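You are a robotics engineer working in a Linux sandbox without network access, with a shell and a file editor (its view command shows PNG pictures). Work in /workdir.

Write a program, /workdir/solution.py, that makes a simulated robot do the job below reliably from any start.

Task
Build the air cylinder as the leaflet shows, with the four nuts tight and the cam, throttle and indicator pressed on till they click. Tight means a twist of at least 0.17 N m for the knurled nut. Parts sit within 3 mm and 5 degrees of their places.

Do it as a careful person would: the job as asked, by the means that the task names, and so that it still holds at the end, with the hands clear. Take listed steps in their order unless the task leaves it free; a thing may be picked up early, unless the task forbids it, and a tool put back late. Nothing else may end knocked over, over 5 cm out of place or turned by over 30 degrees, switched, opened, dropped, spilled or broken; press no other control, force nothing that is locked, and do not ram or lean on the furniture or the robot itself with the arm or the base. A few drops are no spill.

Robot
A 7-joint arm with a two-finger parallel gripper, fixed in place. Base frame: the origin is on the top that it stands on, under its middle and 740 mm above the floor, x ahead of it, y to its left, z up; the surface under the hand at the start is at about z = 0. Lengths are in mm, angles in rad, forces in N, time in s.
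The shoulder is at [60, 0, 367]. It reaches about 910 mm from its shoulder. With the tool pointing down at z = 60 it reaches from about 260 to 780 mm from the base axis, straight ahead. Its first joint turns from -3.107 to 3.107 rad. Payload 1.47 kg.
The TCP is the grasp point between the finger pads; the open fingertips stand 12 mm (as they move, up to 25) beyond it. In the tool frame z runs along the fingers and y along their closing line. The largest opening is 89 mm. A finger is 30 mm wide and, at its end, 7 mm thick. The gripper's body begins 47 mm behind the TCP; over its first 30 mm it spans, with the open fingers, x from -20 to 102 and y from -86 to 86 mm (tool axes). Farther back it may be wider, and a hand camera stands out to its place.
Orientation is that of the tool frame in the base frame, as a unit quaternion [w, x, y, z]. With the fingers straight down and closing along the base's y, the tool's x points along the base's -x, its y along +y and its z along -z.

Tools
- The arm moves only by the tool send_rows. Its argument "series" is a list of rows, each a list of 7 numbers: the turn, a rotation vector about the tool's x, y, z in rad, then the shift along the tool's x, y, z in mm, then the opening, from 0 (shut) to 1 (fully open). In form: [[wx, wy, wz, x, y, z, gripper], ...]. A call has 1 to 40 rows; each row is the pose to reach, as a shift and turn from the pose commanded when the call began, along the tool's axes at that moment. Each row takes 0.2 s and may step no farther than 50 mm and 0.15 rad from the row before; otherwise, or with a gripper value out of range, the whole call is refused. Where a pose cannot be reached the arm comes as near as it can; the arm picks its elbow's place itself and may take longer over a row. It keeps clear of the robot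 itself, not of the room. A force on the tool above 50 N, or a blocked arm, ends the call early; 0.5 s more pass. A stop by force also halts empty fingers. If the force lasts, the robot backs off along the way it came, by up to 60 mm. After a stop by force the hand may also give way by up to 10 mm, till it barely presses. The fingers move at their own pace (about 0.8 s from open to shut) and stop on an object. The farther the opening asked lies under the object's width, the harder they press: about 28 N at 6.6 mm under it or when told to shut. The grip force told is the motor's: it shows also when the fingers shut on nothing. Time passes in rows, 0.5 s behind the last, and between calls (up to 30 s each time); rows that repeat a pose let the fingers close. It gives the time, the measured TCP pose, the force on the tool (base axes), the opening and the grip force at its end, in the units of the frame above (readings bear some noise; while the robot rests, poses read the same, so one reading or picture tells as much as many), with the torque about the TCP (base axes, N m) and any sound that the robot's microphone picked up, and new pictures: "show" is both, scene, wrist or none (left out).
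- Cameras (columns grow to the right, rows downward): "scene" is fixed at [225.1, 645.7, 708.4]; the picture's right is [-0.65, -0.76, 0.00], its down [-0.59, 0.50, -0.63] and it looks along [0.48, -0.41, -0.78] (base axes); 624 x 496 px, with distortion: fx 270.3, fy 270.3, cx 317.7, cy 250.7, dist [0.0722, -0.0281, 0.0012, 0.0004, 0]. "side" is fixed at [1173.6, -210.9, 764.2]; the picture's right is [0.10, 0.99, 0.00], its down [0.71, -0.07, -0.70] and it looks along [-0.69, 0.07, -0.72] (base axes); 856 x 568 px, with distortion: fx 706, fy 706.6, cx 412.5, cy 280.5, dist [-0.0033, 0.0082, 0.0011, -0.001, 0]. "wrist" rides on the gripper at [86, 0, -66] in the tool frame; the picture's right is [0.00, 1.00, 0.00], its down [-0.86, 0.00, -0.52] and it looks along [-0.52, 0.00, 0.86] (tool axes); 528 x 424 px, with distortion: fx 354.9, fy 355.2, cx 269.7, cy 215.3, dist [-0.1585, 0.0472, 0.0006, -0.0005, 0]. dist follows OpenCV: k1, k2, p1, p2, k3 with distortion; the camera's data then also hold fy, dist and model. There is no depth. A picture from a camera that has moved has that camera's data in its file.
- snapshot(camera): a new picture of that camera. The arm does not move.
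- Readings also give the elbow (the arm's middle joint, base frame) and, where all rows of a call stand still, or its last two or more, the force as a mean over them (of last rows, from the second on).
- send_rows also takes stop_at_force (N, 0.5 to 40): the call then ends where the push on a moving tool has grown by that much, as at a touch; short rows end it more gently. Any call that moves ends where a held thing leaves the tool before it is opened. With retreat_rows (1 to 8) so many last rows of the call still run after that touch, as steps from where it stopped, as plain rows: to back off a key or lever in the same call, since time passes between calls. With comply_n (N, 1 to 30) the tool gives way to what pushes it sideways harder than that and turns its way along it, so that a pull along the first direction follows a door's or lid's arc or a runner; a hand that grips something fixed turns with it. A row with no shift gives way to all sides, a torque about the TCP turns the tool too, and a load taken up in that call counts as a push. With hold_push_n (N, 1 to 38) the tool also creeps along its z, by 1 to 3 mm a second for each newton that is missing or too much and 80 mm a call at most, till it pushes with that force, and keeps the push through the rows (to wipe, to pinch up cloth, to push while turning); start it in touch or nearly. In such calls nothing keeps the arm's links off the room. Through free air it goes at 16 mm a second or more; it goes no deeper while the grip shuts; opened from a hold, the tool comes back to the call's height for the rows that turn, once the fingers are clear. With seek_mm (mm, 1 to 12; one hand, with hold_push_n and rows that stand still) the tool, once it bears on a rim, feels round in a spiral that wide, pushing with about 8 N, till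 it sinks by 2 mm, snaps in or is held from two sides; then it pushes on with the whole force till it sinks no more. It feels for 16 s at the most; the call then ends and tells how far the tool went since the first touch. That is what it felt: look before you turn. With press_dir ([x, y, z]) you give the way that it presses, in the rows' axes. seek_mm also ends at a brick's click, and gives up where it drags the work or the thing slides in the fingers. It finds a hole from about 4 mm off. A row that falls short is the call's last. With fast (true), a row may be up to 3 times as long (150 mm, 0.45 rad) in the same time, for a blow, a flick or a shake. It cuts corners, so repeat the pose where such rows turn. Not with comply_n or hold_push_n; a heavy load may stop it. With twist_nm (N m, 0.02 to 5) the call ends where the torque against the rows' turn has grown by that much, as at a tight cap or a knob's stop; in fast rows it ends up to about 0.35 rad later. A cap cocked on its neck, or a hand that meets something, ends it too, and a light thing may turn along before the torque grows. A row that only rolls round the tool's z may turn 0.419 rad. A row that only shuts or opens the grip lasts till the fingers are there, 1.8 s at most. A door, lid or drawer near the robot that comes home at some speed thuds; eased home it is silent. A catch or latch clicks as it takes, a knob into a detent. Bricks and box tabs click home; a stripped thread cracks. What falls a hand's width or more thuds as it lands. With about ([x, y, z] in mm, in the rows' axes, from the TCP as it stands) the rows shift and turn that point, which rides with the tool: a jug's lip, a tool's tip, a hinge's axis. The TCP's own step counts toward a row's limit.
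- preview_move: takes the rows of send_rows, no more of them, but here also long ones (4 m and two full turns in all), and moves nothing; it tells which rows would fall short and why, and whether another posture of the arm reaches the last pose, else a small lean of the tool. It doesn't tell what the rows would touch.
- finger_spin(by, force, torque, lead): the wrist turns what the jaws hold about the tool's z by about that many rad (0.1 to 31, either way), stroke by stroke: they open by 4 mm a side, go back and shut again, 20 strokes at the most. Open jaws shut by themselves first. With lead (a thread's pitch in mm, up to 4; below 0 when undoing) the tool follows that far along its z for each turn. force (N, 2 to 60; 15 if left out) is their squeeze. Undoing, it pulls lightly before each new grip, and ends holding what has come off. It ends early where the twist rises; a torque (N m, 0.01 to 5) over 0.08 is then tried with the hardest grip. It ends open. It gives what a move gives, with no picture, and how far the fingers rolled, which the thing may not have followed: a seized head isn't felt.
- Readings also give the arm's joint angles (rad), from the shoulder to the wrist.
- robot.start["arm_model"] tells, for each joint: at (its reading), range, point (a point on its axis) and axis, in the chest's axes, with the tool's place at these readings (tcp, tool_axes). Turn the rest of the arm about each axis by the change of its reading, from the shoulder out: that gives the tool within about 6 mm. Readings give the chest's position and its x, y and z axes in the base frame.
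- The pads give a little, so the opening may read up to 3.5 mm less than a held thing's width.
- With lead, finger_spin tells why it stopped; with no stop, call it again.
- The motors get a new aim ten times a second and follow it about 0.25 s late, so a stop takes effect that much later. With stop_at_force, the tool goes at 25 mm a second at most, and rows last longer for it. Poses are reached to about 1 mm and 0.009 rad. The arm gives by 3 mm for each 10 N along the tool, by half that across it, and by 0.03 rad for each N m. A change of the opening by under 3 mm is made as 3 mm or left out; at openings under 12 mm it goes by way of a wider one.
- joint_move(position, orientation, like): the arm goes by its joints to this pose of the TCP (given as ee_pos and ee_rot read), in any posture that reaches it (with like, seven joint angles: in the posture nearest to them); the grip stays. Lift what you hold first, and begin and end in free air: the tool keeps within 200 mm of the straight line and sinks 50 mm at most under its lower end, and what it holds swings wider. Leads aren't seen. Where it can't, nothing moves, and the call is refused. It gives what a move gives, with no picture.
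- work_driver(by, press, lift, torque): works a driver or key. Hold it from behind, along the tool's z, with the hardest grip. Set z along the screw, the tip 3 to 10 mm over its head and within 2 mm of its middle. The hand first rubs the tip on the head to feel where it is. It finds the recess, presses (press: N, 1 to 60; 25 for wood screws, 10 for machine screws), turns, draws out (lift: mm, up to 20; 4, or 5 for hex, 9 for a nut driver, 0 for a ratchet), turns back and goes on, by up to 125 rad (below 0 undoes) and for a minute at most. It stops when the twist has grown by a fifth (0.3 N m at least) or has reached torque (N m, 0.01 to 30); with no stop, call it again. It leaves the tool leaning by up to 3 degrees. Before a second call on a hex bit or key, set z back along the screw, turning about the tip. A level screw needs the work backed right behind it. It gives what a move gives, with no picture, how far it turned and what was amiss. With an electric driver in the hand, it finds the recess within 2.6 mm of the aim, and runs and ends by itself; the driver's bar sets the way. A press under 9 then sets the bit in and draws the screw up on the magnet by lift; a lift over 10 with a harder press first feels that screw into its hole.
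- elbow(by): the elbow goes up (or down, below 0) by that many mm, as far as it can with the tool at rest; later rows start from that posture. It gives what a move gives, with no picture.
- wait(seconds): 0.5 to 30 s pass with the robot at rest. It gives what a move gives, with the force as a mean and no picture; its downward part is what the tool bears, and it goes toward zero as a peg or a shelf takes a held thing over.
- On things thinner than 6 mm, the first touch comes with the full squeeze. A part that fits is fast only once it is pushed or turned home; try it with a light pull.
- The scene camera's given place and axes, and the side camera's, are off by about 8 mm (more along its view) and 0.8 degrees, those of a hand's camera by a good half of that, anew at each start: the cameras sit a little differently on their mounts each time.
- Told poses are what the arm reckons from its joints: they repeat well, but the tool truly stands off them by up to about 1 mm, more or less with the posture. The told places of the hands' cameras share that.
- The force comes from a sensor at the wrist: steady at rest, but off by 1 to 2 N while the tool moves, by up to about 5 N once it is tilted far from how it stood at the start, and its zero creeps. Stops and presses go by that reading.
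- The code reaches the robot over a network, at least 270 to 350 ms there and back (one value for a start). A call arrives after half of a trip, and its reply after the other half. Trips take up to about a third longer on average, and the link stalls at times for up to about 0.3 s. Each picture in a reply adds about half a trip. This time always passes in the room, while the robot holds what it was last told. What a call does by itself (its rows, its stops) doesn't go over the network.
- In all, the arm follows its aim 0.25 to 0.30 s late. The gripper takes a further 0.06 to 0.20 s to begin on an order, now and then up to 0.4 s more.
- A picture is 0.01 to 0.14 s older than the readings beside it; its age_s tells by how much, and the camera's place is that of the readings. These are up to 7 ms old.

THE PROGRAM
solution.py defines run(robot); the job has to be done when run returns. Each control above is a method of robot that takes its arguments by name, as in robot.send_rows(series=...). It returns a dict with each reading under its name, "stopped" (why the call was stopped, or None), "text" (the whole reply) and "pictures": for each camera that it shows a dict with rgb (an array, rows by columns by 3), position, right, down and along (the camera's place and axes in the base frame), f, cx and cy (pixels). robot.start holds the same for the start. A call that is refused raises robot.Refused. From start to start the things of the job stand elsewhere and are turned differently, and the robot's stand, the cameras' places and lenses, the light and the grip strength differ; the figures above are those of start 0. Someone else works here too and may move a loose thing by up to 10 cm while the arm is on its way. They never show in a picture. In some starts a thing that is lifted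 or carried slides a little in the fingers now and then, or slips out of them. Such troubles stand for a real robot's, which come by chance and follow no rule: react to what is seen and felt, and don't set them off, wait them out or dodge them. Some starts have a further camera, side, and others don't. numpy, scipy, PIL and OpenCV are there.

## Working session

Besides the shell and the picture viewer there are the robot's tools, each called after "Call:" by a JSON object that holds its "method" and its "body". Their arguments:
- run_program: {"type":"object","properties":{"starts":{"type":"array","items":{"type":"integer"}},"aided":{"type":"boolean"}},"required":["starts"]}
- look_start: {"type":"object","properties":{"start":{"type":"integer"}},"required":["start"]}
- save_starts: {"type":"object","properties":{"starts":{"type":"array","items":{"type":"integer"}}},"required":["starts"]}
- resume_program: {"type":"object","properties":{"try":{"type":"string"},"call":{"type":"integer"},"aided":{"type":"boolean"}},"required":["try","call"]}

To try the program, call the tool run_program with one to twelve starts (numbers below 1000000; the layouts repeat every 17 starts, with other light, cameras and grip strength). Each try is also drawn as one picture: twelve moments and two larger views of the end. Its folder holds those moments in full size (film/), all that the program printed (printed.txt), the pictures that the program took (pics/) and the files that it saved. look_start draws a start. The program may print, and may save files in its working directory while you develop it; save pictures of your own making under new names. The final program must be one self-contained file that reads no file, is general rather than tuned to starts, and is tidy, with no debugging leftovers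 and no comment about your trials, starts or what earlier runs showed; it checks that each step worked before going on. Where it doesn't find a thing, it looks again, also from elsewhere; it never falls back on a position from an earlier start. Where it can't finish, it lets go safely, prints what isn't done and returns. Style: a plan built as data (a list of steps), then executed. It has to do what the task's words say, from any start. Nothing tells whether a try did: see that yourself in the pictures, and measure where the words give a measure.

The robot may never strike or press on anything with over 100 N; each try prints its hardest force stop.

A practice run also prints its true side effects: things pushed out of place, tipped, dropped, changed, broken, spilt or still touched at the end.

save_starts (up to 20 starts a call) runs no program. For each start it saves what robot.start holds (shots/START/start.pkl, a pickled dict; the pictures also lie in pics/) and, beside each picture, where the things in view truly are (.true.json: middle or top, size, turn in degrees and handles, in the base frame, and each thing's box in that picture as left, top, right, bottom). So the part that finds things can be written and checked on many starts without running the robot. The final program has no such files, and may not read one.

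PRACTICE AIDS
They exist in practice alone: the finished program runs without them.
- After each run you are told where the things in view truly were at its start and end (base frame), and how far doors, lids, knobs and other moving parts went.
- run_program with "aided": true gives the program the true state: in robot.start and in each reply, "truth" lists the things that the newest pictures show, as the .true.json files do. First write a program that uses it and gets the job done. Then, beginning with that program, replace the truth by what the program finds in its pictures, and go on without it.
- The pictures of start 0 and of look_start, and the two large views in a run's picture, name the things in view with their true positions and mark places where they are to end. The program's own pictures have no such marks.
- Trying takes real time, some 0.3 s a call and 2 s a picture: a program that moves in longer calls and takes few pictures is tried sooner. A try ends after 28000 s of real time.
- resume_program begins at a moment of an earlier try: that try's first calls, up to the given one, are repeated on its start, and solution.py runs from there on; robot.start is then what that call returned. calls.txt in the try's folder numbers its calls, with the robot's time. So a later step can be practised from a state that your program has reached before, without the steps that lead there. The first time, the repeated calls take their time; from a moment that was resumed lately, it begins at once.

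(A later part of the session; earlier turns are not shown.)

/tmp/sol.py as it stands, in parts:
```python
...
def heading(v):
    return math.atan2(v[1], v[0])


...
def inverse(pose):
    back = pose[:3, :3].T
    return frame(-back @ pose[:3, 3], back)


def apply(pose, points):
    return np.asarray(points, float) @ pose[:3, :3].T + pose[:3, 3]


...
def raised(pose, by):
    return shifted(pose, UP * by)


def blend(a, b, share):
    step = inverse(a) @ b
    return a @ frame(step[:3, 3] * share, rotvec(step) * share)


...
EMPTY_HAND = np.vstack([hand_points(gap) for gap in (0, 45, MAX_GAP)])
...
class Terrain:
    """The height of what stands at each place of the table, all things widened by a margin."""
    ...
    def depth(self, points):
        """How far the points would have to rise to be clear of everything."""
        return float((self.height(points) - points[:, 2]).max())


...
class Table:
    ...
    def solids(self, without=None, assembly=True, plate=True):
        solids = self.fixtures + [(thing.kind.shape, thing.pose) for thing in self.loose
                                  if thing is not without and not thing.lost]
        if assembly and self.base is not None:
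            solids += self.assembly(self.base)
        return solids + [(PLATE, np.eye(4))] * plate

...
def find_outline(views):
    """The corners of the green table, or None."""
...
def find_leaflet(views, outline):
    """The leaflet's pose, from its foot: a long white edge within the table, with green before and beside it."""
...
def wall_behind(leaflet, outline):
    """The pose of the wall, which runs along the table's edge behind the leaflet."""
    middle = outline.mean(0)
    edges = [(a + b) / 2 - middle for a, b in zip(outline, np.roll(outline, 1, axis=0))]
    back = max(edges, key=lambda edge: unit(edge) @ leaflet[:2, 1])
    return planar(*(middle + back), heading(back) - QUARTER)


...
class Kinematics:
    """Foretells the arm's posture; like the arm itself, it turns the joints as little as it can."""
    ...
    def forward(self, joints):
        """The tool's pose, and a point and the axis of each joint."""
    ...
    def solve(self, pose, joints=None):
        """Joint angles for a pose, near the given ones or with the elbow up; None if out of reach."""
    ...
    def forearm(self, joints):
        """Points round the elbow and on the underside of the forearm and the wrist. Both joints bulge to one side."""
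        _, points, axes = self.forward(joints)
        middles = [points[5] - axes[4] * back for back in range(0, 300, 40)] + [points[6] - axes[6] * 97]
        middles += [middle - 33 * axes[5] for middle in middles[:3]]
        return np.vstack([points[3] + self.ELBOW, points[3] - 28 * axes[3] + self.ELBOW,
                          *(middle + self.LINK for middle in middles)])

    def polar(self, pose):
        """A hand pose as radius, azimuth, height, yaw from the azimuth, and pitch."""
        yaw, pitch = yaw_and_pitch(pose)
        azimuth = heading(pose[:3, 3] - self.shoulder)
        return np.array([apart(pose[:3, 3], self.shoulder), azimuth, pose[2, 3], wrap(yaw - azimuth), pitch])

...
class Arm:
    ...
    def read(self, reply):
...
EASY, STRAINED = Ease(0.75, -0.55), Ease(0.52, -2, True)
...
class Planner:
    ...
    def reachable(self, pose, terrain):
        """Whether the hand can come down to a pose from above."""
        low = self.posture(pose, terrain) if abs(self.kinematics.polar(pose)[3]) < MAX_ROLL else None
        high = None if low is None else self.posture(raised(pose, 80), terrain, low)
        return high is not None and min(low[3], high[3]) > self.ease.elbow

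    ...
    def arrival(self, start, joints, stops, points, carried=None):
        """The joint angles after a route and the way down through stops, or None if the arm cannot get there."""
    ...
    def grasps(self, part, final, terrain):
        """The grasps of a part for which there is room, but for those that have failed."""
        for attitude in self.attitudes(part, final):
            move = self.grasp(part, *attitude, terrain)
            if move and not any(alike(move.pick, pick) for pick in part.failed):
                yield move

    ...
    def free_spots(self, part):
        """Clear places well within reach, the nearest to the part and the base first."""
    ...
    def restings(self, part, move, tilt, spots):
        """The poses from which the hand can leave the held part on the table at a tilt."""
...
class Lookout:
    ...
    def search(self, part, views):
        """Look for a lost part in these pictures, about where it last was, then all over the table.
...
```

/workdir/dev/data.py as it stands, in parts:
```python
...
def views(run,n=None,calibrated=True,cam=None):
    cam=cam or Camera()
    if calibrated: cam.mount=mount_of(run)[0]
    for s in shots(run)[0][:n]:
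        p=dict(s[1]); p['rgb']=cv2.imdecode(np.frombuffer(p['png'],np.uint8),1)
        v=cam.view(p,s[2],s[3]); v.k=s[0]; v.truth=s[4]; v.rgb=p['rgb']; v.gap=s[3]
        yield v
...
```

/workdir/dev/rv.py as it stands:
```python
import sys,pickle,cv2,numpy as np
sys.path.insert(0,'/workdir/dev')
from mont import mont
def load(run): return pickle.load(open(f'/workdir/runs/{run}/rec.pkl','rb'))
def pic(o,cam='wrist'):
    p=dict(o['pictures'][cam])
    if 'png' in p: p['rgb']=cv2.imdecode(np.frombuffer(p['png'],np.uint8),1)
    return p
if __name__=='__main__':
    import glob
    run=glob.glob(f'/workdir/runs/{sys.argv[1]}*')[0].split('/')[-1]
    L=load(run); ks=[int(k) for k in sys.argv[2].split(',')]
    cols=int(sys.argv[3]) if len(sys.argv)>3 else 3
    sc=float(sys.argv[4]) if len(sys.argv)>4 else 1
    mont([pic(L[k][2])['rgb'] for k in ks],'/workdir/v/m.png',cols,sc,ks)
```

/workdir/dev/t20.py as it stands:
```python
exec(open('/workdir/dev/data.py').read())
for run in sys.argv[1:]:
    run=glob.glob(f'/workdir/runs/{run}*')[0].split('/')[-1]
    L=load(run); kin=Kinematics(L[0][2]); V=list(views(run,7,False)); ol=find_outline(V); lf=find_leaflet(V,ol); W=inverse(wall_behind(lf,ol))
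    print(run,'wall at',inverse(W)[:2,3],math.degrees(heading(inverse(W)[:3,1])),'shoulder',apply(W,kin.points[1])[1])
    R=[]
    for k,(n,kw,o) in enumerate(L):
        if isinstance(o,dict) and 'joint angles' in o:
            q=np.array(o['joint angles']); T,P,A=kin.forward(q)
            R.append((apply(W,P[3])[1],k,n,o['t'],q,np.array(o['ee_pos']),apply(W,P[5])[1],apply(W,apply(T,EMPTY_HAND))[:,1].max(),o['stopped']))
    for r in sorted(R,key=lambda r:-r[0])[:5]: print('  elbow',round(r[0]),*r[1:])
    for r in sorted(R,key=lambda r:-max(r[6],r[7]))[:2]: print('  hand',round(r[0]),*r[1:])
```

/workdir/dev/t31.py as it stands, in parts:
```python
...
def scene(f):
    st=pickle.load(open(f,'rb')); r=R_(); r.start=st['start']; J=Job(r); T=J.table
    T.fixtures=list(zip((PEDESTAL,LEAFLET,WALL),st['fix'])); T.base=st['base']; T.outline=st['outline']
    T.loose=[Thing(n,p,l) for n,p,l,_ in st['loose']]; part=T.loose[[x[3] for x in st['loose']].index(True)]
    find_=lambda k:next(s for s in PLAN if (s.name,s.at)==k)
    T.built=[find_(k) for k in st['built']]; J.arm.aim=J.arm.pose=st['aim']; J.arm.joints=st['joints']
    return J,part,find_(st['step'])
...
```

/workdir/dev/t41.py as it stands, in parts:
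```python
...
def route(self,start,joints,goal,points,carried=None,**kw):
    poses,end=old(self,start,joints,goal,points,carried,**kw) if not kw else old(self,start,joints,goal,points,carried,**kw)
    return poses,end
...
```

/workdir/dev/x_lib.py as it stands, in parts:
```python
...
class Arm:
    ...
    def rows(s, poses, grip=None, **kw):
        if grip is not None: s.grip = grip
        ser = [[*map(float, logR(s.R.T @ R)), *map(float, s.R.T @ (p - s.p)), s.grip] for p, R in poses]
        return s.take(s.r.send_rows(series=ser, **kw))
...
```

View /workdir/runs/025_start227/film.png

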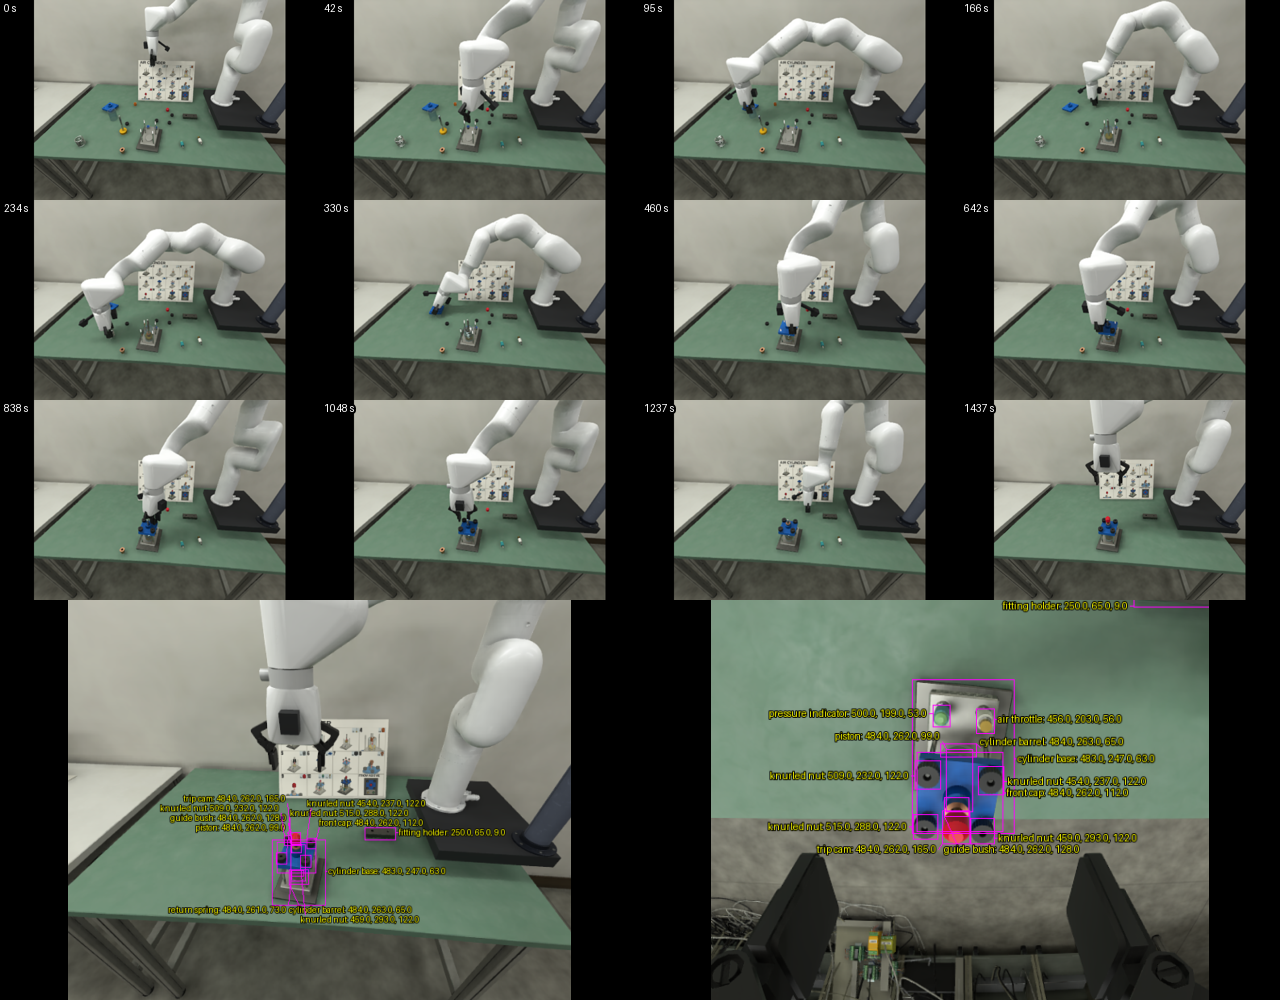

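```bash
cd /workdir && python - <<'E'
import cv2,numpy as np
a=cv2.imread('runs/025_start227/film/10_1237s.png'); b=cv2.imread('runs/025_start227/film/11_1437s.png'); c=cv2.imread('runs/025_start227/film/00_0s.png')
print(a.shape); h,w=a.shape[:2]
cr=lambda i:cv2.resize(i[int(.2*h):int(.6*h),int(.4*w):int(.8*w)],None,fx=2.4,fy=2.4)
cv2.imwrite('v/m.png',np.vstack([np.hstack([cr(c),cr(b)]),np.hstack([cr(a),cv2.absdiff(cr(c),cr(b))])]))
E
python dev/t20.py 025_start227 | cut -c1-200; grep -l "leant" -r runs/*/calls.txt | head -20
```

```text
(400, 640, 3)
025_start227 wall at [ 464.93 -326.53] -91.34788957434039 shoulder -316.714694618913
  elbow -147 509 send_rows 1309.4 [-0.78  1.44  0.99  1.57  0.18  1.56 -2.15] [467.3 189.1 163.9] -285.93937897351 -260.96646399280155 None
  elbow -148 516 send_rows 1325.1 [-0.78  1.43  0.98  1.57  0.18  1.56 -2.15] [466.5 188.8 161.6] -286.09369459004864 -261.064768384187 None
  elbow -170 510 send_rows 1314.0 [-0.69  1.59  0.91  1.4   0.11  1.58 -2.23] [466.8 189.8  83.5] -289.7864381100503 -262.7121836749565 None
  elbow -172 512 send_rows 1316.2 [-0.68  1.61  0.9   1.37  0.1   1.59 -2.23] [467.2 188.6  76.7] -289.00813283470904 -261.70786490714784 None
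  elbow -173 513 send_rows 1318.0 [-0.67  1.61  0.9   1.36  0.1   1.59 -2.24] [466.5 189.2  72.7] -288.50555209708983 -260.96913362922146 stopped in row 5: the force on the tool changed by as much as 
  hand -299 1 send_rows 1.6 [ 0.01 -0.01 -0.38  1.84 -0.    1.31  2.78] [ 505.8 -169.3  399.7] -183.08301408573615 -69.43254767512832 None
  hand -300 0 start 0.0 [ 0.01  0.08 -0.38  2.09  0.03  0.99  2.75] [ 505.6 -169.3  283.8] -185.213153523683 -69.50139574098796 None
```

View /workdir/v/m.png

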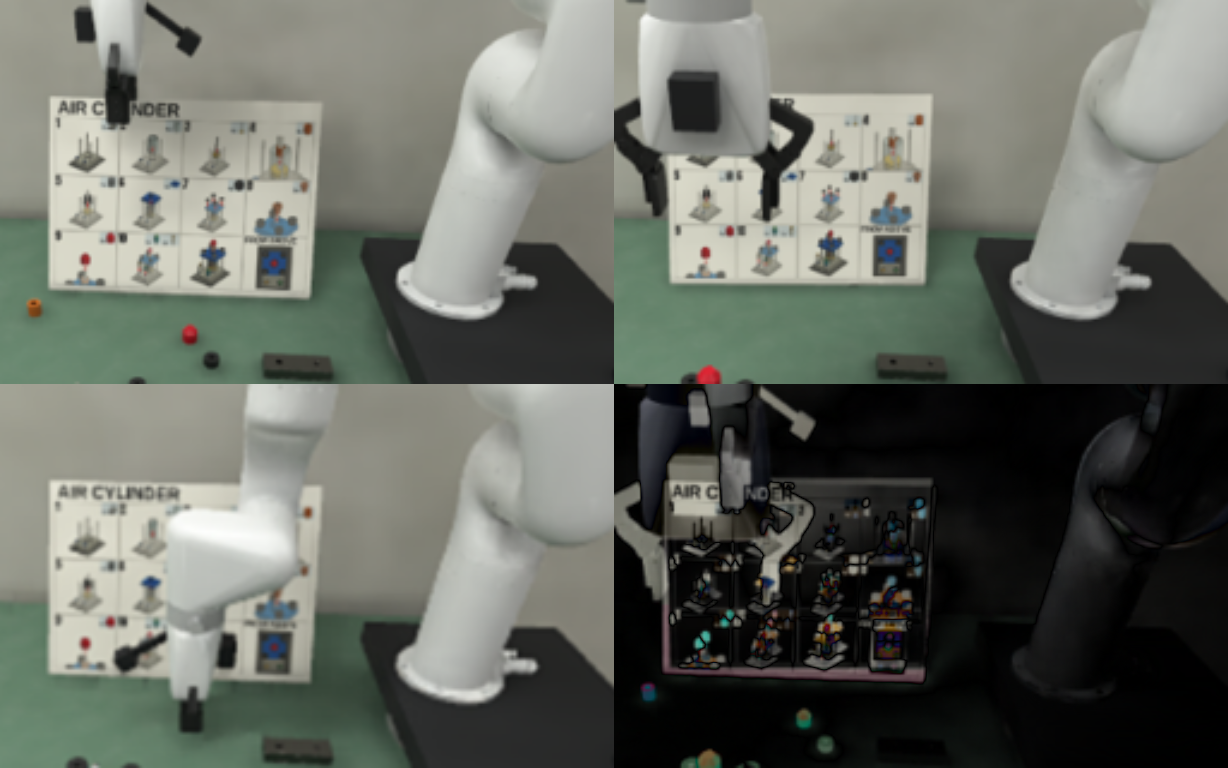

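```bash
cd /workdir && cp -r src /tmp/src_025 && cat > dev/t43.py <<'E'
exec(open('/workdir/dev/t31.py').read().split("if __name__")[0])
J,part,step=scene(sys.argv[1]); pl=J.planner; K=J.arm.kinematics; T=J.table
print('leaflet',T.fixtures[1][1][:3,3],math.degrees(heading(T.fixtures[1][1][:3,0])),'wall',T.fixtures[2][1][:3,3],math.degrees(heading(T.fixtures[2][1][:3,1])),'aim',K.polar(J.arm.aim),J.arm.joints)
ter=Terrain(T.solids(plate=False),3)
pl.ease=STRAINED
for g in pl.grasps(part,False,ter):
    j=K.solve(g.pick); 
    rest=next(pl.restings(part,g,math.pi/2,pl.free_spots(part)),None) is not None
    re=pl.reachable(g.entry,ter); 
    poses,end=pl.route(J.arm.aim,J.arm.joints,raised(g.entry,30),EMPTY_HAND)
    ar=pl.arrival(J.arm.aim,J.arm.joints,[g.entry,g.pick],EMPTY_HAND)
    d=lambda m:None if j is None else round(Terrain(T.solids(),m).depth(K.forearm(j)))
    print(K.polar(g.pick),g.width,j,'rest',rest,'reach',re,'route',end is not None,'arr',ar is not None,d(3),d(14))
E
python dev/t43.py cache/noway_025_start231_indicator.pkl
```

```text
leaflet [ 219.21 -394.58    0.  ] 134.65596247996248 wall [  73.99 -604.39    0.  ] -134.59075974513357 aim [520.2  -0.  399.8  -0.   -0. ] [ 0.01  0.14 -0.01  1.66 -0.    1.34  0.  ]
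[251.86  -1.13  29.08  -0.6    0.13] 16 [-0.34  0.6  -0.87  2.91 -0.91 -0.47  1.51] rest True reach True route False arr False -137 -137
[253.17  -1.13  30.74  -0.6    0.26] 16 None rest True reach False route False arr False None None
[251.56  -1.13  31.19  -0.6    0.39] 16 None rest True reach False route False arr False None None
[250.73  -1.12  27.19   2.54   0.  ] 16 [-1.12  0.35  0.    2.94  0.   -0.15 -2.54] rest True reach True route False arr False -119 -119
[250.73  -1.12  27.19  -0.3    0.  ] 16 [-1.12  0.35  0.    2.94  0.   -0.15  0.3 ] rest True reach True route False arr False -119 -119
[251.86  -1.13  29.08   2.54  -0.13] 16 [-0.35  0.59 -0.86  2.92 -0.9  -0.47 -1.64] rest True reach True route False arr False -137 -137
[249.6   -1.12  29.08   2.54   0.13] 16 [-1.27  0.32  0.17  2.86  0.34  0.07 -2.87] rest True reach True route True arr False -146 -146
[252.03  -1.13  29.08  -0.3    0.13] 16 [-0.83  0.42 -0.28  3.01 -0.19 -0.4   0.52] rest True reach False route False arr False -110 -110
[251.58  -1.13  29.08  -0.9    0.13] 16 [-0.31  0.59 -0.89  2.88 -1.01 -0.4   1.92] rest True reach True route False arr False -177 -141
[253.17  -1.13  30.74   2.55  -0.26] 16 None rest True reach False route False arr False None None
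[248.3   -1.12  30.74   2.53   0.26] 16 [-1.28  0.33  0.12  2.78  0.37  0.28 -2.95] rest True reach True route True arr False -173 -173
[253.55  -1.13  30.74  -0.3    0.26] 16 [-1.34  0.58  0.4   3.02  0.48 -0.73 -0.01] rest True reach False route False arr False 121 157
[252.57  -1.13  30.74  -0.89   0.26] 16 [-1.17  0.34 -0.03  2.74 -2.12  0.22  2.95] rest True reach True route False arr False -196 -169
[251.56  -1.13  31.19   2.54  -0.39] 16 None rest True reach False route False arr False None None
[249.9   -1.12  31.19   2.54   0.39] 16 [-1.31  0.37  0.09  2.68  0.35  0.47 -2.98] rest True reach True route True arr False -133 -103
[251.36  -1.13  31.19  -0.9    0.39] 16 None rest True reach False route False arr False None None
[252.3   -1.13  31.42   2.54   0.52] 16 [-1.36  0.44  0.08  2.56  0.31  0.64 -2.98] rest True reach True route True arr False -59 -29
[250.73  -1.12  27.19   2.24   0.  ] 16 [-1.12  0.35  0.    2.94  0.   -0.15 -2.24] rest True reach True route False arr False -119 -119
[249.55  -1.12  31.42  -0.91   0.52] 16 None rest True reach False route False arr False None None
[251.58  -1.13  29.08   2.24  -0.13] 16 [-0.32  0.58 -0.88  2.89 -1.   -0.4  -1.23] rest True reach True route False arr False -177 -141
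[249.88  -1.12  29.08   2.24   0.13] 16 [-1.35  0.33  0.27  2.87  0.53  0.04 -2.74] rest True reach True route False arr False -145 -145
[247.76  -1.11  31.47  -0.92   0.65] 16 None rest True reach False route False arr False None None
[251.22  -1.13  29.08  -1.2    0.13] 16 [-0.42  0.48 -0.77  2.88 -0.95 -0.26  2.14] rest True reach True route False arr False -179 -143
[252.57  -1.13  30.74   2.25  -0.26] 16 [-1.15  0.34 -0.04  2.73 -2.13  0.21 -0.18] rest True reach True route False arr False -196 -169
[248.91  -1.11  30.74   2.23   0.26] 16 [-1.36  0.33  0.2   2.79  0.6   0.24 -2.87] rest True reach True route True arr False -173 -143
[245.98  -1.1   31.33  -0.93   0.79] 16 None rest True reach False route False arr False None None
[251.81  -1.13  30.74  -1.19   0.26] 16 None rest True reach False route False arr False None None
[251.36  -1.13  31.19   2.24  -0.39] 16 [-1.    0.33 -0.05  2.78 -2.11  0.36 -0.06] rest True reach True route False arr False -186 -186
[250.1   -1.12  31.19   2.24   0.39] 16 [-1.39  0.36  0.14  2.71  0.57  0.42 -2.92] rest True reach True route True arr False -103 -73
[251.09  -1.13  31.19  -1.2    0.39] 16 None rest True reach False route False arr False None None
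[249.55  -1.12  31.42   2.23  -0.52] 16 [-0.83  0.34 -0.07  2.81 -2.04  0.51  0.04] rest True reach True route False arr False -190 -190
[251.92  -1.13  31.42   2.25   0.52] 16 [-1.45  0.42  0.12  2.61  0.52  0.59 -2.95] rest True reach True route True arr False -29 1
[250.73  -1.12  27.19   1.94   0.  ] 16 [-1.12  0.35  0.    2.94  0.   -0.15 -1.94] rest True reach True route False arr False -119 -119
[250.05  -1.12  31.42  -1.21   0.52] 16 None rest True reach False route True arr False None None
[255.34  -1.13  31.47   2.85   0.65] 16 None rest True reach False route False arr False None None
[247.76  -1.11  31.47   2.22  -0.65] 16 [-0.64  0.38 -0.09  2.82 -1.93  0.64  0.11] rest True reach True route False arr False -172 -172
[251.22  -1.13  29.08   1.95  -0.13] 16 [-0.43  0.48 -0.77  2.88 -0.94 -0.26 -1.01] rest True reach True route False arr False -179 -143
[250.24  -1.12  29.08   1.93   0.13] 16 [-1.49  0.35  0.4   2.88  0.63 -0.02 -2.55] rest True reach True route False arr False -144 -124
[249.03  -1.11  31.47  -1.22   0.65] 16 None rest True reach False route True arr False None None
[251.81  -1.13  30.74   1.95  -0.26] 16 [-0.65  0.4  -0.49  2.71 -1.9   0.06 -0.03] rest True reach True route False arr False -196 -196
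[249.68  -1.11  30.74   1.93   0.26] 16 [-1.45  0.34  0.31  2.8   0.87  0.19 -2.84] rest True reach True route True arr False -173 -143
[248.03  -1.09  31.33  -1.23   0.79] 16 None rest True reach False route True arr False None None
[251.09  -1.13  31.19   1.94  -0.39] 16 [-0.82  0.34 -0.21  2.77 -1.76  0.32 -0.08] rest True reach True route False arr False -204 -186
[250.37  -1.12  31.19   1.94   0.39] 16 [-1.47  0.35  0.21  2.74  0.84  0.37 -2.91] rest True reach True route True arr False -103 -73
[247.05  -1.08  30.03  -1.24   0.92] 16 None rest True reach False route True arr False None None
[250.05  -1.12  31.42   1.93  -0.52] 16 [-0.69  0.36 -0.19  2.77 -1.66  0.46 -0.02] rest True reach True route True arr True -190 -190
[251.42  -1.13  31.42   1.95   0.52] 16 [-1.53  0.4   0.16  2.67  0.77  0.53 -2.94] rest True reach False route True arr False 1 1
[246.16  -1.07  28.6   -1.25   1.05] 16 None rest True reach False route True arr False None None
[249.03  -1.11  31.47   1.92  -0.65] 16 [-0.55  0.4  -0.18  2.76 -1.54  0.58  0.02] rest True reach True route True arr True -172 -172
[245.42  -1.06  26.05  -1.26   1.18] 16 None rest True reach False route True arr False None None
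[256.11  -1.14  25.98   0.98   0.  ] 41 [-1.14  0.36  0.    2.92  0.   -0.14 -0.98] rest True reach True route False arr False -137 -117
[256.96  -1.13  27.88   0.98   0.13] 41 [-1.77  0.46  0.65  2.93  0.61 -0.28 -1.62] rest True reach True route False arr False -113 -113
[256.11  -1.14  25.98  -2.16   0.  ] 41 [-1.14  0.36  0.    2.93  0.   -0.14  2.16] rest True reach True route False arr False -137 -117
[256.96  -1.13  27.88  -2.16  -0.13] 41 [-1.77  0.46  0.65  2.93  0.61 -0.28  1.52] rest True reach True route False arr False -113 -113
[255.27  -1.14  27.88  -2.15   0.13] 41 [-0.88  0.35 -0.29  2.85 -0.52  0.03  2.66] rest True reach True route True arr True -181 -145
[242.55  -1.1   27.19  -0.62   0.  ] 16 [-1.1   0.35  0.    2.97  0.   -0.17  0.62] rest True reach True route False arr False -119 -119
[254.32  -1.15  29.58  -2.15   0.26] 41 [-0.88  0.34 -0.23  2.78 -0.65  0.23  2.84] rest True reach True route True arr True -213 -188
[253.87  -1.15  30.51   1.     0.65] 41 None rest True reach False route False arr False None None
[255.3   -1.14  30.07  -2.15   0.39] 41 [-0.85  0.37 -0.16  2.7  -0.62  0.41  2.9 ] rest True reach True route True arr True -127 -91
[256.84  -1.13  30.38  -2.16   0.52] 41 [-0.79  0.42 -0.13  2.61 -0.57  0.58  2.93] rest True reach True route True arr True -77 -58
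[259.03  -1.15  27.19   2.56   0.  ] 16 [-1.15  0.35  0.    2.92  0.   -0.13 -2.56] rest True reach True route False arr False -138 -119
[242.55  -1.1   27.19   2.52   0.  ] 16 [-1.1   0.35  0.    2.97  0.   -0.17 -2.52] rest True reach True route False arr False -119 -119
[260.29  -1.14  27.19  -0.29   0.  ] 16 [-1.14  0.35  0.    2.91  0.   -0.13  0.29] rest True reach True route False arr False -138 -119
[257.05  -1.15  27.19   2.27   0.  ] 16 [-1.15  0.35  0.    2.92  0.   -0.14 -2.27] rest True reach True route False arr False -138 -119
[244.65  -1.09  27.19   2.21   0.  ] 16 [-1.09  0.35  0.    2.96  0.   -0.17 -2.21] rest True reach True route False arr False -119 -119
[247.3   -1.09  27.19  -1.24   0.  ] 16 [-1.09  0.35  0.    2.95  0.   -0.16  1.24] rest True reach True route False arr False -119 -119
[254.51  -1.16  27.19   1.98   0.  ] 16 [-1.16  0.35  0.    2.93  0.   -0.14 -1.98] rest True reach True route False arr False -138 -119
[247.3   -1.09  27.19   1.9    0.  ] 16 [-1.09  0.35  0.    2.95  0.   -0.16 -1.9 ] rest True reach True route False arr False -119 -119
[250.71  -1.17  25.98   1.02   0.  ] 41 [-1.17  0.36  0.    2.94  0.   -0.16 -1.02] rest True reach True route False arr False -137 -117
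[250.71  -1.17  25.98  -2.12   0.  ] 41 [-1.17  0.36  0.    2.94  0.   -0.16  2.12] rest True reach True route False arr False -137 -117
```

```bash
cd /workdir && cat > dev/t44.py <<'E'
exec(open('/workdir/dev/data.py').read())
for d in sorted(glob.glob('/workdir/runs/02[45]*')):
    L=load(d.split('/')[-1]); R=[(o['elbow'][2],k,o['joint angles']) for k,(n,kw,o) in enumerate(L) if isinstance(o,dict) and 'elbow' in o]
    print(d[-12:],min(R))
E
python dev/t44.py
```

```text
024_start204 (378.2, 34, [-0.625, 1.358, -0.131, 0.89, 0.241, 0.38, -0.117])
024_start205 (273.0, 479, [1.616, 1.798, -0.997, 0.815, -0.155, 1.703, 2.142])
024_start206 (299.9, 390, [-0.19, 1.672, -0.775, 0.707, 0.752, 0.222, 0.258])
024_start208 (364.9, 82, [-0.738, 1.401, -0.15, 0.864, 0.284, 0.367, -0.143])
024_start211 (265.9, 506, [1.276, 1.85, -1.152, 2.213, 0.34, 0.833, 1.775])
024_start212 (271.8, 493, [1.885, 1.805, -1.021, 1.92, 0.178, 0.991, 2.054])
024_start215 (367.9, 131, [0.375, 1.391, 0.031, 0.747, -0.131, 0.618, 0.199])
024_start216 (331.0, 97, [-0.384, 1.513, -0.066, 0.81, 0.325, 0.038, -0.239])
024_start217 (444.0, 103, [-0.389, 1.136, -0.188, 1.183, 0.225, 0.845, -0.567])
024_start218 (276.0, 502, [1.759, 1.806, -1.112, 1.56, 0.007, 1.096, 2.077])
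024_start219 (312.0, 530, [0.934, 1.656, -0.958, 2.023, -0.368, 0.67, 2.447])
024_start220 (362.1, 103, [-0.595, 1.431, -0.482, 0.808, 0.229, 0.709, 0.848])
025_start223 (270.1, 443, [1.269, 1.813, -1.018, 1.925, 0.054, 0.843, 2.133])
025_start224 (313.1, 465, [0.529, 1.646, -0.922, 1.33, 0.152, 1.874, 2.255])
025_start225 (365.0, 113, [-0.731, 1.403, -0.162, 0.864, 0.302, 0.365, -0.15])
025_start226 (372.1, 501, [-0.009, 1.388, -0.354, 0.941, -0.382, 1.785, 2.485])
025_start227 (317.0, 514, [-0.661, 1.628, 0.892, 1.342, 0.096, 1.592, -2.243])
025_start230 (316.1, 90, [0.382, 1.677, -1.176, 1.487, 0.719, 0.51, 1.197])
025_start231 (368.9, 507, [-0.648, 1.395, -0.257, 0.895, 0.494, 0.37, -0.257])
025_start233 (333.1, 97, [-0.384, 1.51, -0.065, 0.819, 0.316, 0.03, -0.234])
025_start234 (397.8, 437, [-0.281, 1.29, 0.007, 1.138, -0.278, 1.869, 2.953])
025_start235 (336.0, 51, [0.213, 1.497, 0.044, 0.684, -0.154, 0.044, 0.101])
025_start236 (257.0, 509, [1.166, 1.885, -1.175, 2.18, 0.307, 0.649, 1.789])
025_start237 (363.2, 103, [-0.592, 1.429, -0.489, 0.819, 0.241, 0.7, 0.84])
```

```bash
cd /workdir && cat > dev/t45.py <<'E'
exec(open('/workdir/dev/t31.py').read().split("if __name__")[0])
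J,part,step=scene(sys.argv[1]); pl=J.planner; K=J.arm.kinematics; T=J.table
print(K.limits.T)
ter=Terrain(T.solids(plate=False),3); T18=Terrain(T.solids(),18); T14=Terrain(T.solids(),14)
pl.ease=STRAINED
G=list(pl.grasps(part,False,ter))
for i in map(int,sys.argv[2:]):
    g=G[i]; print('grasp',K.polar(g.pick))
    poses,end=pl.route(J.arm.aim,J.arm.joints,raised(g.entry,30),EMPTY_HAND,None,[STRAINED])
    j=J.arm.joints
    down=[blend(poses[-1],g.entry,k/4) for k in range(1,5)]
    for k,p in enumerate(poses+down):
        n=K.solve(p,j)
        if k>len(poses)-7 or n is None: print('  ',k-len(poses),K.polar(p),n,None if n is None else round(T18.depth(K.forearm(n))))
        if n is None: break
        j=n
E
python dev/t45.py cache/noway_025_start231_indicator.pkl 4 3 6 10 0
```

```text
[[-2.98 -1.95 -2.98  0.45 -2.98 -1.59 -2.98]
 [ 2.98  1.99  2.98  3.09  2.98  3.04  2.98]]
grasp [250.73  -1.12  27.19  -0.3    0.  ]
   -6 [416.6   -1.12 226.33  -0.3    0.  ] [-0.52 -0.03 -0.6   2.39 -0.03  0.78  0.32] -291
   -5 [397.13  -1.12 192.14  -0.3    0.  ] [-0.52 -0.01 -0.61  2.49 -0.01  0.66  0.31] -291
   -4 [368.77  -1.12 169.46  -0.3    0.  ] [-0.52 -0.04 -0.61  2.6  -0.05  0.57  0.34] -291
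   -3 [329.42  -1.12 169.46  -0.3    0.  ] [-0.55 -0.19 -0.61  2.74 -0.2   0.57  0.45] -246
   -2 [290.08  -1.12 169.46  -0.3    0.  ] [-0.62 -0.34 -0.57  2.86 -0.33  0.6   0.54] -175
   -1 [250.73  -1.12 169.46  -0.3    0.  ] [-0.7  -0.52 -0.53  2.98 -0.42  0.66  0.59] 563
   0 [250.73  -1.12 133.89  -0.3    0.  ] [-0.67 -0.33 -0.59  3.   -0.43  0.45  0.58] -119
   1 [250.73  -1.12  98.32  -0.3    0.  ] [-0.55 -0.1  -0.66  3.01 -0.29  0.22  0.49] -170
   2 [250.73  -1.12  62.76  -0.3    0.  ] [-1.03  0.13 -0.03  2.99  0.2   0.02  0.16] -154
   3 [250.73  -1.12  27.19  -0.3    0.  ] [-1.18  0.36  0.15  2.93  0.35 -0.15  0.04] -119
grasp [250.73  -1.12  27.19   2.54   0.  ]
   -6 [416.76  -1.12 226.61   2.54   0.  ] [-0.85 -0.03 -0.27  2.39 -0.01  0.78 -2.53] -291
   -5 [397.26  -1.12 192.36   2.54   0.  ] [-0.85 -0.01 -0.27  2.49 -0.01  0.67 -2.54] -291
   -4 [368.96  -1.12 169.46   2.54   0.  ] [-0.85 -0.04 -0.27  2.6  -0.02  0.57 -2.53] -292
   -3 [329.55  -1.12 169.46   2.54   0.  ] [-0.86 -0.16 -0.27  2.74 -0.08  0.56 -2.48] -247
   -2 [290.14  -1.12 169.46   2.54   0.  ] [-0.89 -0.31 -0.26  2.87 -0.14  0.58 -2.44] -178
   -1 [250.73  -1.12 169.46   2.54   0.  ] [-0.93 -0.48 -0.25  3.   -0.19  0.62 -2.41] 552
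   0 [250.73  -1.12 133.89   2.54   0.  ] [-0.92 -0.3  -0.27  3.02 -0.19  0.42 -2.41] -120
   1 [250.73  -1.12  98.32   2.54   0.  ] [-0.86 -0.09 -0.3   3.02 -0.13  0.21 -2.46] -171
   2 [250.73  -1.12  62.76   2.54   0.  ] [-1.07  0.13 -0.02  2.99  0.12  0.02 -2.62] -154
   3 [250.73  -1.12  27.19   2.54   0.  ] [-1.16  0.35  0.09  2.94  0.21 -0.15 -2.7 ] -119
grasp [249.6   -1.12  29.08   2.54   0.13]
   -6 [355.12  -0.68 176.47   1.55   0.08] [-0.45 -0.1  -0.27  2.65  0.09  0.6  -1.66] -210
   -5 [339.44  -0.75 195.56   1.69   0.09] [-0.49 -0.2  -0.31  2.67  0.04  0.68 -1.77] -225
   -4 [321.03  -0.82 177.36   1.87   0.1 ] [-0.51 -0.21 -0.37  2.73  0.03  0.63 -1.94] -217
   -3 [298.93  -0.92 171.06   2.07   0.11] [-0.56 -0.26 -0.44  2.79 -0.03  0.64 -2.11] -214
   -2 [274.27  -1.02 171.22   2.31   0.12] [-0.62 -0.34 -0.5   2.85 -0.12  0.69 -2.27] -179
   -1 [249.6   -1.12 171.34   2.54   0.13] [-0.69 -0.43 -0.55  2.9  -0.23  0.75 -2.42] -145
   0 [249.6   -1.12 135.77   2.54   0.13] [-0.63 -0.28 -0.61  2.93 -0.17  0.57 -2.48] -161
   1 [249.6   -1.12 100.21   2.54   0.13] [-0.5  -0.08 -0.68  2.93  0.05  0.38 -2.64] -214
   2 [249.6   -1.12  64.64   2.54   0.13] None None
grasp [248.3   -1.12  30.74   2.53   0.26]
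   -6 [359.75  -0.66 171.74   1.49   0.15] [-0.46 -0.07 -0.26  2.63  0.25  0.59 -1.76] -204
   -5 [340.67  -0.74 183.64   1.67   0.17] [-0.51 -0.15 -0.31  2.66  0.2   0.66 -1.91] -224
   -4 [319.42  -0.82 172.82   1.87   0.19] [-0.54 -0.17 -0.38  2.71  0.19  0.67 -2.11] -248
   -3 [295.8   -0.92 172.38   2.09   0.22] [-0.59 -0.22 -0.45  2.74  0.12  0.72 -2.29] -216
   -2 [272.05  -1.02 172.61   2.31   0.24] [-0.65 -0.27 -0.5   2.78  0.04  0.78 -2.44] -216
   -1 [248.3   -1.12 172.77   2.53   0.26] [-0.7  -0.33 -0.55  2.81 -0.05  0.85 -2.58] -182
   0 [248.3   -1.12 137.26   2.53   0.26] [-0.64 -0.19 -0.59  2.83  0.03  0.69 -2.66] -236
   1 [248.3   -1.12 101.75   2.53   0.26] [-0.56 -0.01 -0.62  2.83  0.25  0.55 -2.83] -244
   2 [248.3   -1.12  66.25   2.53   0.26] None None
grasp [251.86  -1.13  29.08  -0.6    0.13]
   -6 [416.52  -1.13 225.87  -0.6    0.02] [-0.48 -0.05 -0.65  2.41 -0.06  0.76  0.65] -291
   -5 [397.34  -1.13 191.97  -0.6    0.03] [-0.48 -0.03 -0.65  2.51 -0.07  0.63  0.66] -291
   -4 [368.69  -1.13 170.42  -0.6    0.05] [-0.48 -0.08 -0.64  2.64 -0.15  0.52  0.73] -281
   -3 [329.75  -1.13 170.78  -0.6    0.08] [-0.54 -0.23 -0.62  2.78 -0.37  0.51  0.89] -210
   -2 [290.8   -1.13 171.13  -0.6    0.11] [-0.63 -0.4  -0.57  2.92 -0.54  0.54  1.01] -138
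   -1 [251.86  -1.13 171.34  -0.6    0.13] [-0.73 -0.6  -0.51  3.05 -0.64  0.6   1.08] 572
   0 [251.86  -1.13 135.77  -0.6    0.13] [-0.75 -0.37 -0.53  3.06 -0.72  0.37  1.14] -79
   1 [251.86  -1.13 100.21  -0.6    0.13] [-0.83 -0.09 -0.49  3.03 -0.91  0.12  1.31] -168
   2 [251.86  -1.13  64.64  -0.6    0.13] [-0.8   0.24 -0.56  2.79 -1.85 -0.08  2.24] -193
   3 [251.86  -1.13  29.08  -0.6    0.13] [-1.28  0.39 -0.02  2.67 -2.26  0.06  2.69] -157
```

```bash
cd /workdir && cat > dev/t46.py <<'E'
exec(open('/workdir/dev/data.py').read())
import re
out={}
for d in sorted(glob.glob('/workdir/runs/0[12]*')):
    run=d.split('/')[-1]
    if int(run[:3])<16 or not os.path.exists(d+'/rec.pkl'): continue
    L=load(run); R=[]
    for k,(n,kw,o) in enumerate(L):
        if isinstance(o,dict) and 'joint angles' in o:
            m=re.search(r'the ([a-z ]+) leant on[^|\n]*?(\d+) N',o.get('text',''))
            R.append((k,np.array(o['joint angles']),m.groups() if m else None,np.array(o['ee_pos'])))
    try:
        V=list(views(run,7,False)); ol=find_outline(V); lf=find_leaflet(V,ol); W=wall_behind(lf,ol)
    except Exception as e: print(run,'no',e); continue
    out[run]=(R,lf,W,{k:v for k,v in L[0][2].items() if k!='pictures'})
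    print(run,[(r[0],r[2]) for r in R if r[2]],flush=True)
pickle.dump(out,open('/workdir/cache/postures.pkl','wb'))
E
timeout 570 python dev/t46.py | grep -v "\[\]"
```

```text
020_start148 [(231, ('forearm', '42')), (232, ('forearm', '80')), (235, ('forearm', '80')), (236, ('forearm', '73')), (239, ('forearm', '41')), (240, ('forearm', '81')), (243, ('forearm', '78')), (244, ('forearm', '77')), (247, ('forearm', '93')), (248, ('forearm', '35')), (249, ('forearm', '74')), (250, ('forearm', '16')), (251, ('forearm', '88')), (252, ('forearm', '68')), (253, ('forearm', '5')), (254, ('forearm', '5')), (255, ('forearm', '88')), (256, ('forearm', '82')), (259, ('forearm', '78')), (260, ('forearm', '70')), (267, ('forearm', '64')), (268, ('forearm', '80')), (323, ('forearm', '32')), (324, ('forearm', '33')), (325, ('forearm', '26')), (326, ('forearm', '25')), (327, ('forearm', '25')), (328, ('forearm', '34')), (329, ('forearm', '59')), (330, ('forearm', '7')), (331, ('forearm', '32')), (332, ('forearm', '27')), (333, ('forearm', '35')), (334, ('forearm', '45')), (335, ('forearm', '9')), (336, ('forearm', '5'))]
021_start160 [(110, ('forearm', '17')), (111, ('forearm', '40')), (112, ('forearm', '8')), (113, ('forearm', '6'))]
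021_start165 [(529, ('forearm', '12')), (530, ('forearm', '11')), (531, ('forearm', '85')), (532, ('forearm', '51')), (536, ('forearm', '36')), (537, ('forearm', '32')), (538, ('forearm', '66')), (539, ('forearm', '48')), (542, ('forearm', '5')), (543, ('forearm', '47')), (544, ('forearm', '52')), (545, ('forearm', '85')), (546, ('forearm', '53')), (564, ('forearm', '83')), (566, ('forearm', '88')), (567, ('forearm', '87')), (568, ('forearm', '72')), (569, ('forearm', '37')), (570, ('forearm', '99')), (572, ('forearm', '87')), (573, ('forearm', '90')), (574, ('forearm', '88')), (575, ('forearm', '57')), (576, ('forearm', '113')), (578, ('forearm', '141')), (579, ('forearm', '87')), (580, ('forearm', '74')), (581, ('forearm', '51')), (604, ('forearm', '81')), (605, ('forearm', '47')), (611, ('forearm', '75'))]
023_start172 [(311, ('forearm', '51')), (312, ('forearm', '12')), (313, ('forearm', '28')), (314, ('forearm', '13')), (315, ('forearm', '16'))]
024_start206 [(397, ('forearm', '14')), (398, ('forearm', '41')), (399, ('forearm', '41')), (400, ('forearm', '38'))]
025_start227 [(509, ('forearm', '17')), (510, ('forearm', '5')), (512, ('forearm', '5'))]
```

```bash
cd /workdir && cat > dev/t47.py <<'E'
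exec(open('/workdir/dev/data.py').read())
D=pickle.load(open('/workdir/cache/postures.pkl','rb'))
def old(P,A): return [(P[3],105),(P[3]-28*A[3],105)]+[(P[5]-A[4]*b,58) for b in range(0,300,40)]
def new(P,A): return [(P[3]-s*A[3],62) for s in (0,35,70)]+[(P[5]-A[4]*b,58) for b in range(0,330,40)]+[(P[5]-A[4]*b-s*A[3],58) for b,s in ((320,55),(280,35))]
for run,(R,lf,W,st) in D.items():
    K=Kinematics(st); Wi=inverse(W); rows=[]
    for k,q,le,at in R:
        _,P,A=K.forward(q); f=lambda M:round(max(apply(Wi,p)[1]+r for p,r in M))
        n=W[:3,1]; up=np.cross(A[3],A[4])
        rows.append((k,le and le[1],f(old(P,A)),f(new(P,A)),round(apply(Wi,P[3])[1]),np.array([n@A[3],n@A[4],n@up])))
    hit=[r for r in rows if r[1]]; near=sorted([r for r in rows if not r[1] and r[2]>-22],key=lambda r:-r[2])
    if hit or near:
        print(run)
        for r in hit[:7]+near[:4]: print('   ',*r)
E
python dev/t47.py
```

```text
018_start108
    0 None 2 -7 -121 [-0.63 -0.63 -0.45]
    1 None -6 -13 -129 [-0.63 -0.61 -0.48]
018_start113
    327 None 20 3 -103 [-0.62 -0.69  0.37]
    326 None 15 -2 -107 [-0.61 -0.67  0.42]
    325 None 9 -8 -113 [-0.61 -0.64  0.47]
    15 None 7 1 -123 [-0.9  -0.34 -0.28]
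020_start136
    188 None -5 -36 -117 [-0.28 -0.94  0.18]
    268 None -5 -36 -117 [-0.27 -0.95  0.18]
    348 None -5 -36 -118 [-0.29 -0.94  0.18]
    428 None -5 -36 -118 [-0.28 -0.94  0.17]
020_start148
    231 42 24 11 -101 [-0.72 -0.67 -0.19]
    232 80 25 12 -100 [-0.71 -0.67 -0.2 ]
    235 80 24 11 -102 [-0.72 -0.66 -0.2 ]
    236 73 23 10 -102 [-0.72 -0.67 -0.19]
    239 41 34 20 -90 [-0.68 -0.7  -0.22]
    240 81 26 13 -99 [-0.71 -0.67 -0.2 ]
    243 78 25 12 -100 [-0.72 -0.66 -0.21]
    319 None 42 22 -78 [-0.54 -0.78 -0.31]
    320 None 42 21 -78 [-0.54 -0.78 -0.31]
    321 None 41 21 -79 [-0.54 -0.78 -0.31]
    315 None 39 20 -82 [-0.56 -0.77 -0.3 ]
021_start154
    0 None 23 13 -104 [-0.77 -0.52 -0.37]
    1 None 15 9 -111 [-0.76 -0.51 -0.41]
    256 None -13 -27 -137 [-0.69 -0.67  0.28]
021_start155
    563 None 25 15 -101 [-0.77 -0.62 -0.18]
    745 None 21 14 -107 [-0.84 -0.47 -0.26]
    654 None 18 10 -111 [-0.85 -0.46 -0.26]
    836 None 17 10 -112 [-0.85 -0.46 -0.25]
021_start160
    110 17 -222 -226 -347 [-0.71 -0.52 -0.47]
    111 40 -222 -225 -347 [-0.7  -0.53 -0.48]
    112 8 -221 -224 -346 [-0.7  -0.53 -0.48]
    113 6 -223 -227 -348 [-0.74 -0.5  -0.44]
021_start165
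    529 12 28 19 -99 [-0.8  -0.57 -0.18]
    530 11 29 20 -98 [-0.8  -0.57 -0.19]
    531 85 29 20 -98 [-0.8  -0.58 -0.19]
    532 51 24 15 -104 [-0.81 -0.55 -0.19]
    536 36 29 20 -98 [-0.8  -0.58 -0.18]
    537 32 30 20 -98 [-0.8  -0.58 -0.18]
    538 66 30 20 -98 [-0.8  -0.58 -0.19]
    612 None 29 19 -99 [-0.8  -0.58 -0.18]
    535 None 28 18 -100 [-0.8  -0.57 -0.18]
    617 None 28 22 -99 [-0.79 -0.47 -0.38]
    528 None 27 18 -100 [-0.8  -0.57 -0.19]
023_start172
    311 51 9 23 -119 [-0.81 -0.18 -0.56]
    312 12 8 23 -119 [-0.81 -0.18 -0.56]
    313 28 8 22 -119 [-0.82 -0.17 -0.55]
    314 13 8 22 -120 [-0.82 -0.17 -0.55]
    315 16 8 21 -120 [-0.82 -0.16 -0.54]
    303 None -2 2 -130 [-0.81 -0.34 -0.48]
    291 None -21 -29 -149 [-0.82 -0.54 -0.17]
024_start206
    397 14 -368 -383 -491 [-0.67  0.14  0.73]
    398 41 -367 -382 -491 [-0.66  0.14  0.73]
    399 41 -370 -386 -493 [-0.65  0.15  0.75]
    400 38 -372 -388 -495 [-0.65  0.16  0.74]
024_start215
    1 None 2 -5 -126 [-0.84 -0.51 -0.17]
    0 None -21 -26 -152 [-0.91 -0.4  -0.01]
025_start227
    509 17 -29 -23 -147 [-0.48 -0.56 -0.68]
    510 5 -51 -42 -170 [-0.47 -0.51 -0.72]
    512 5 -54 -43 -172 [-0.47 -0.5  -0.72]
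```

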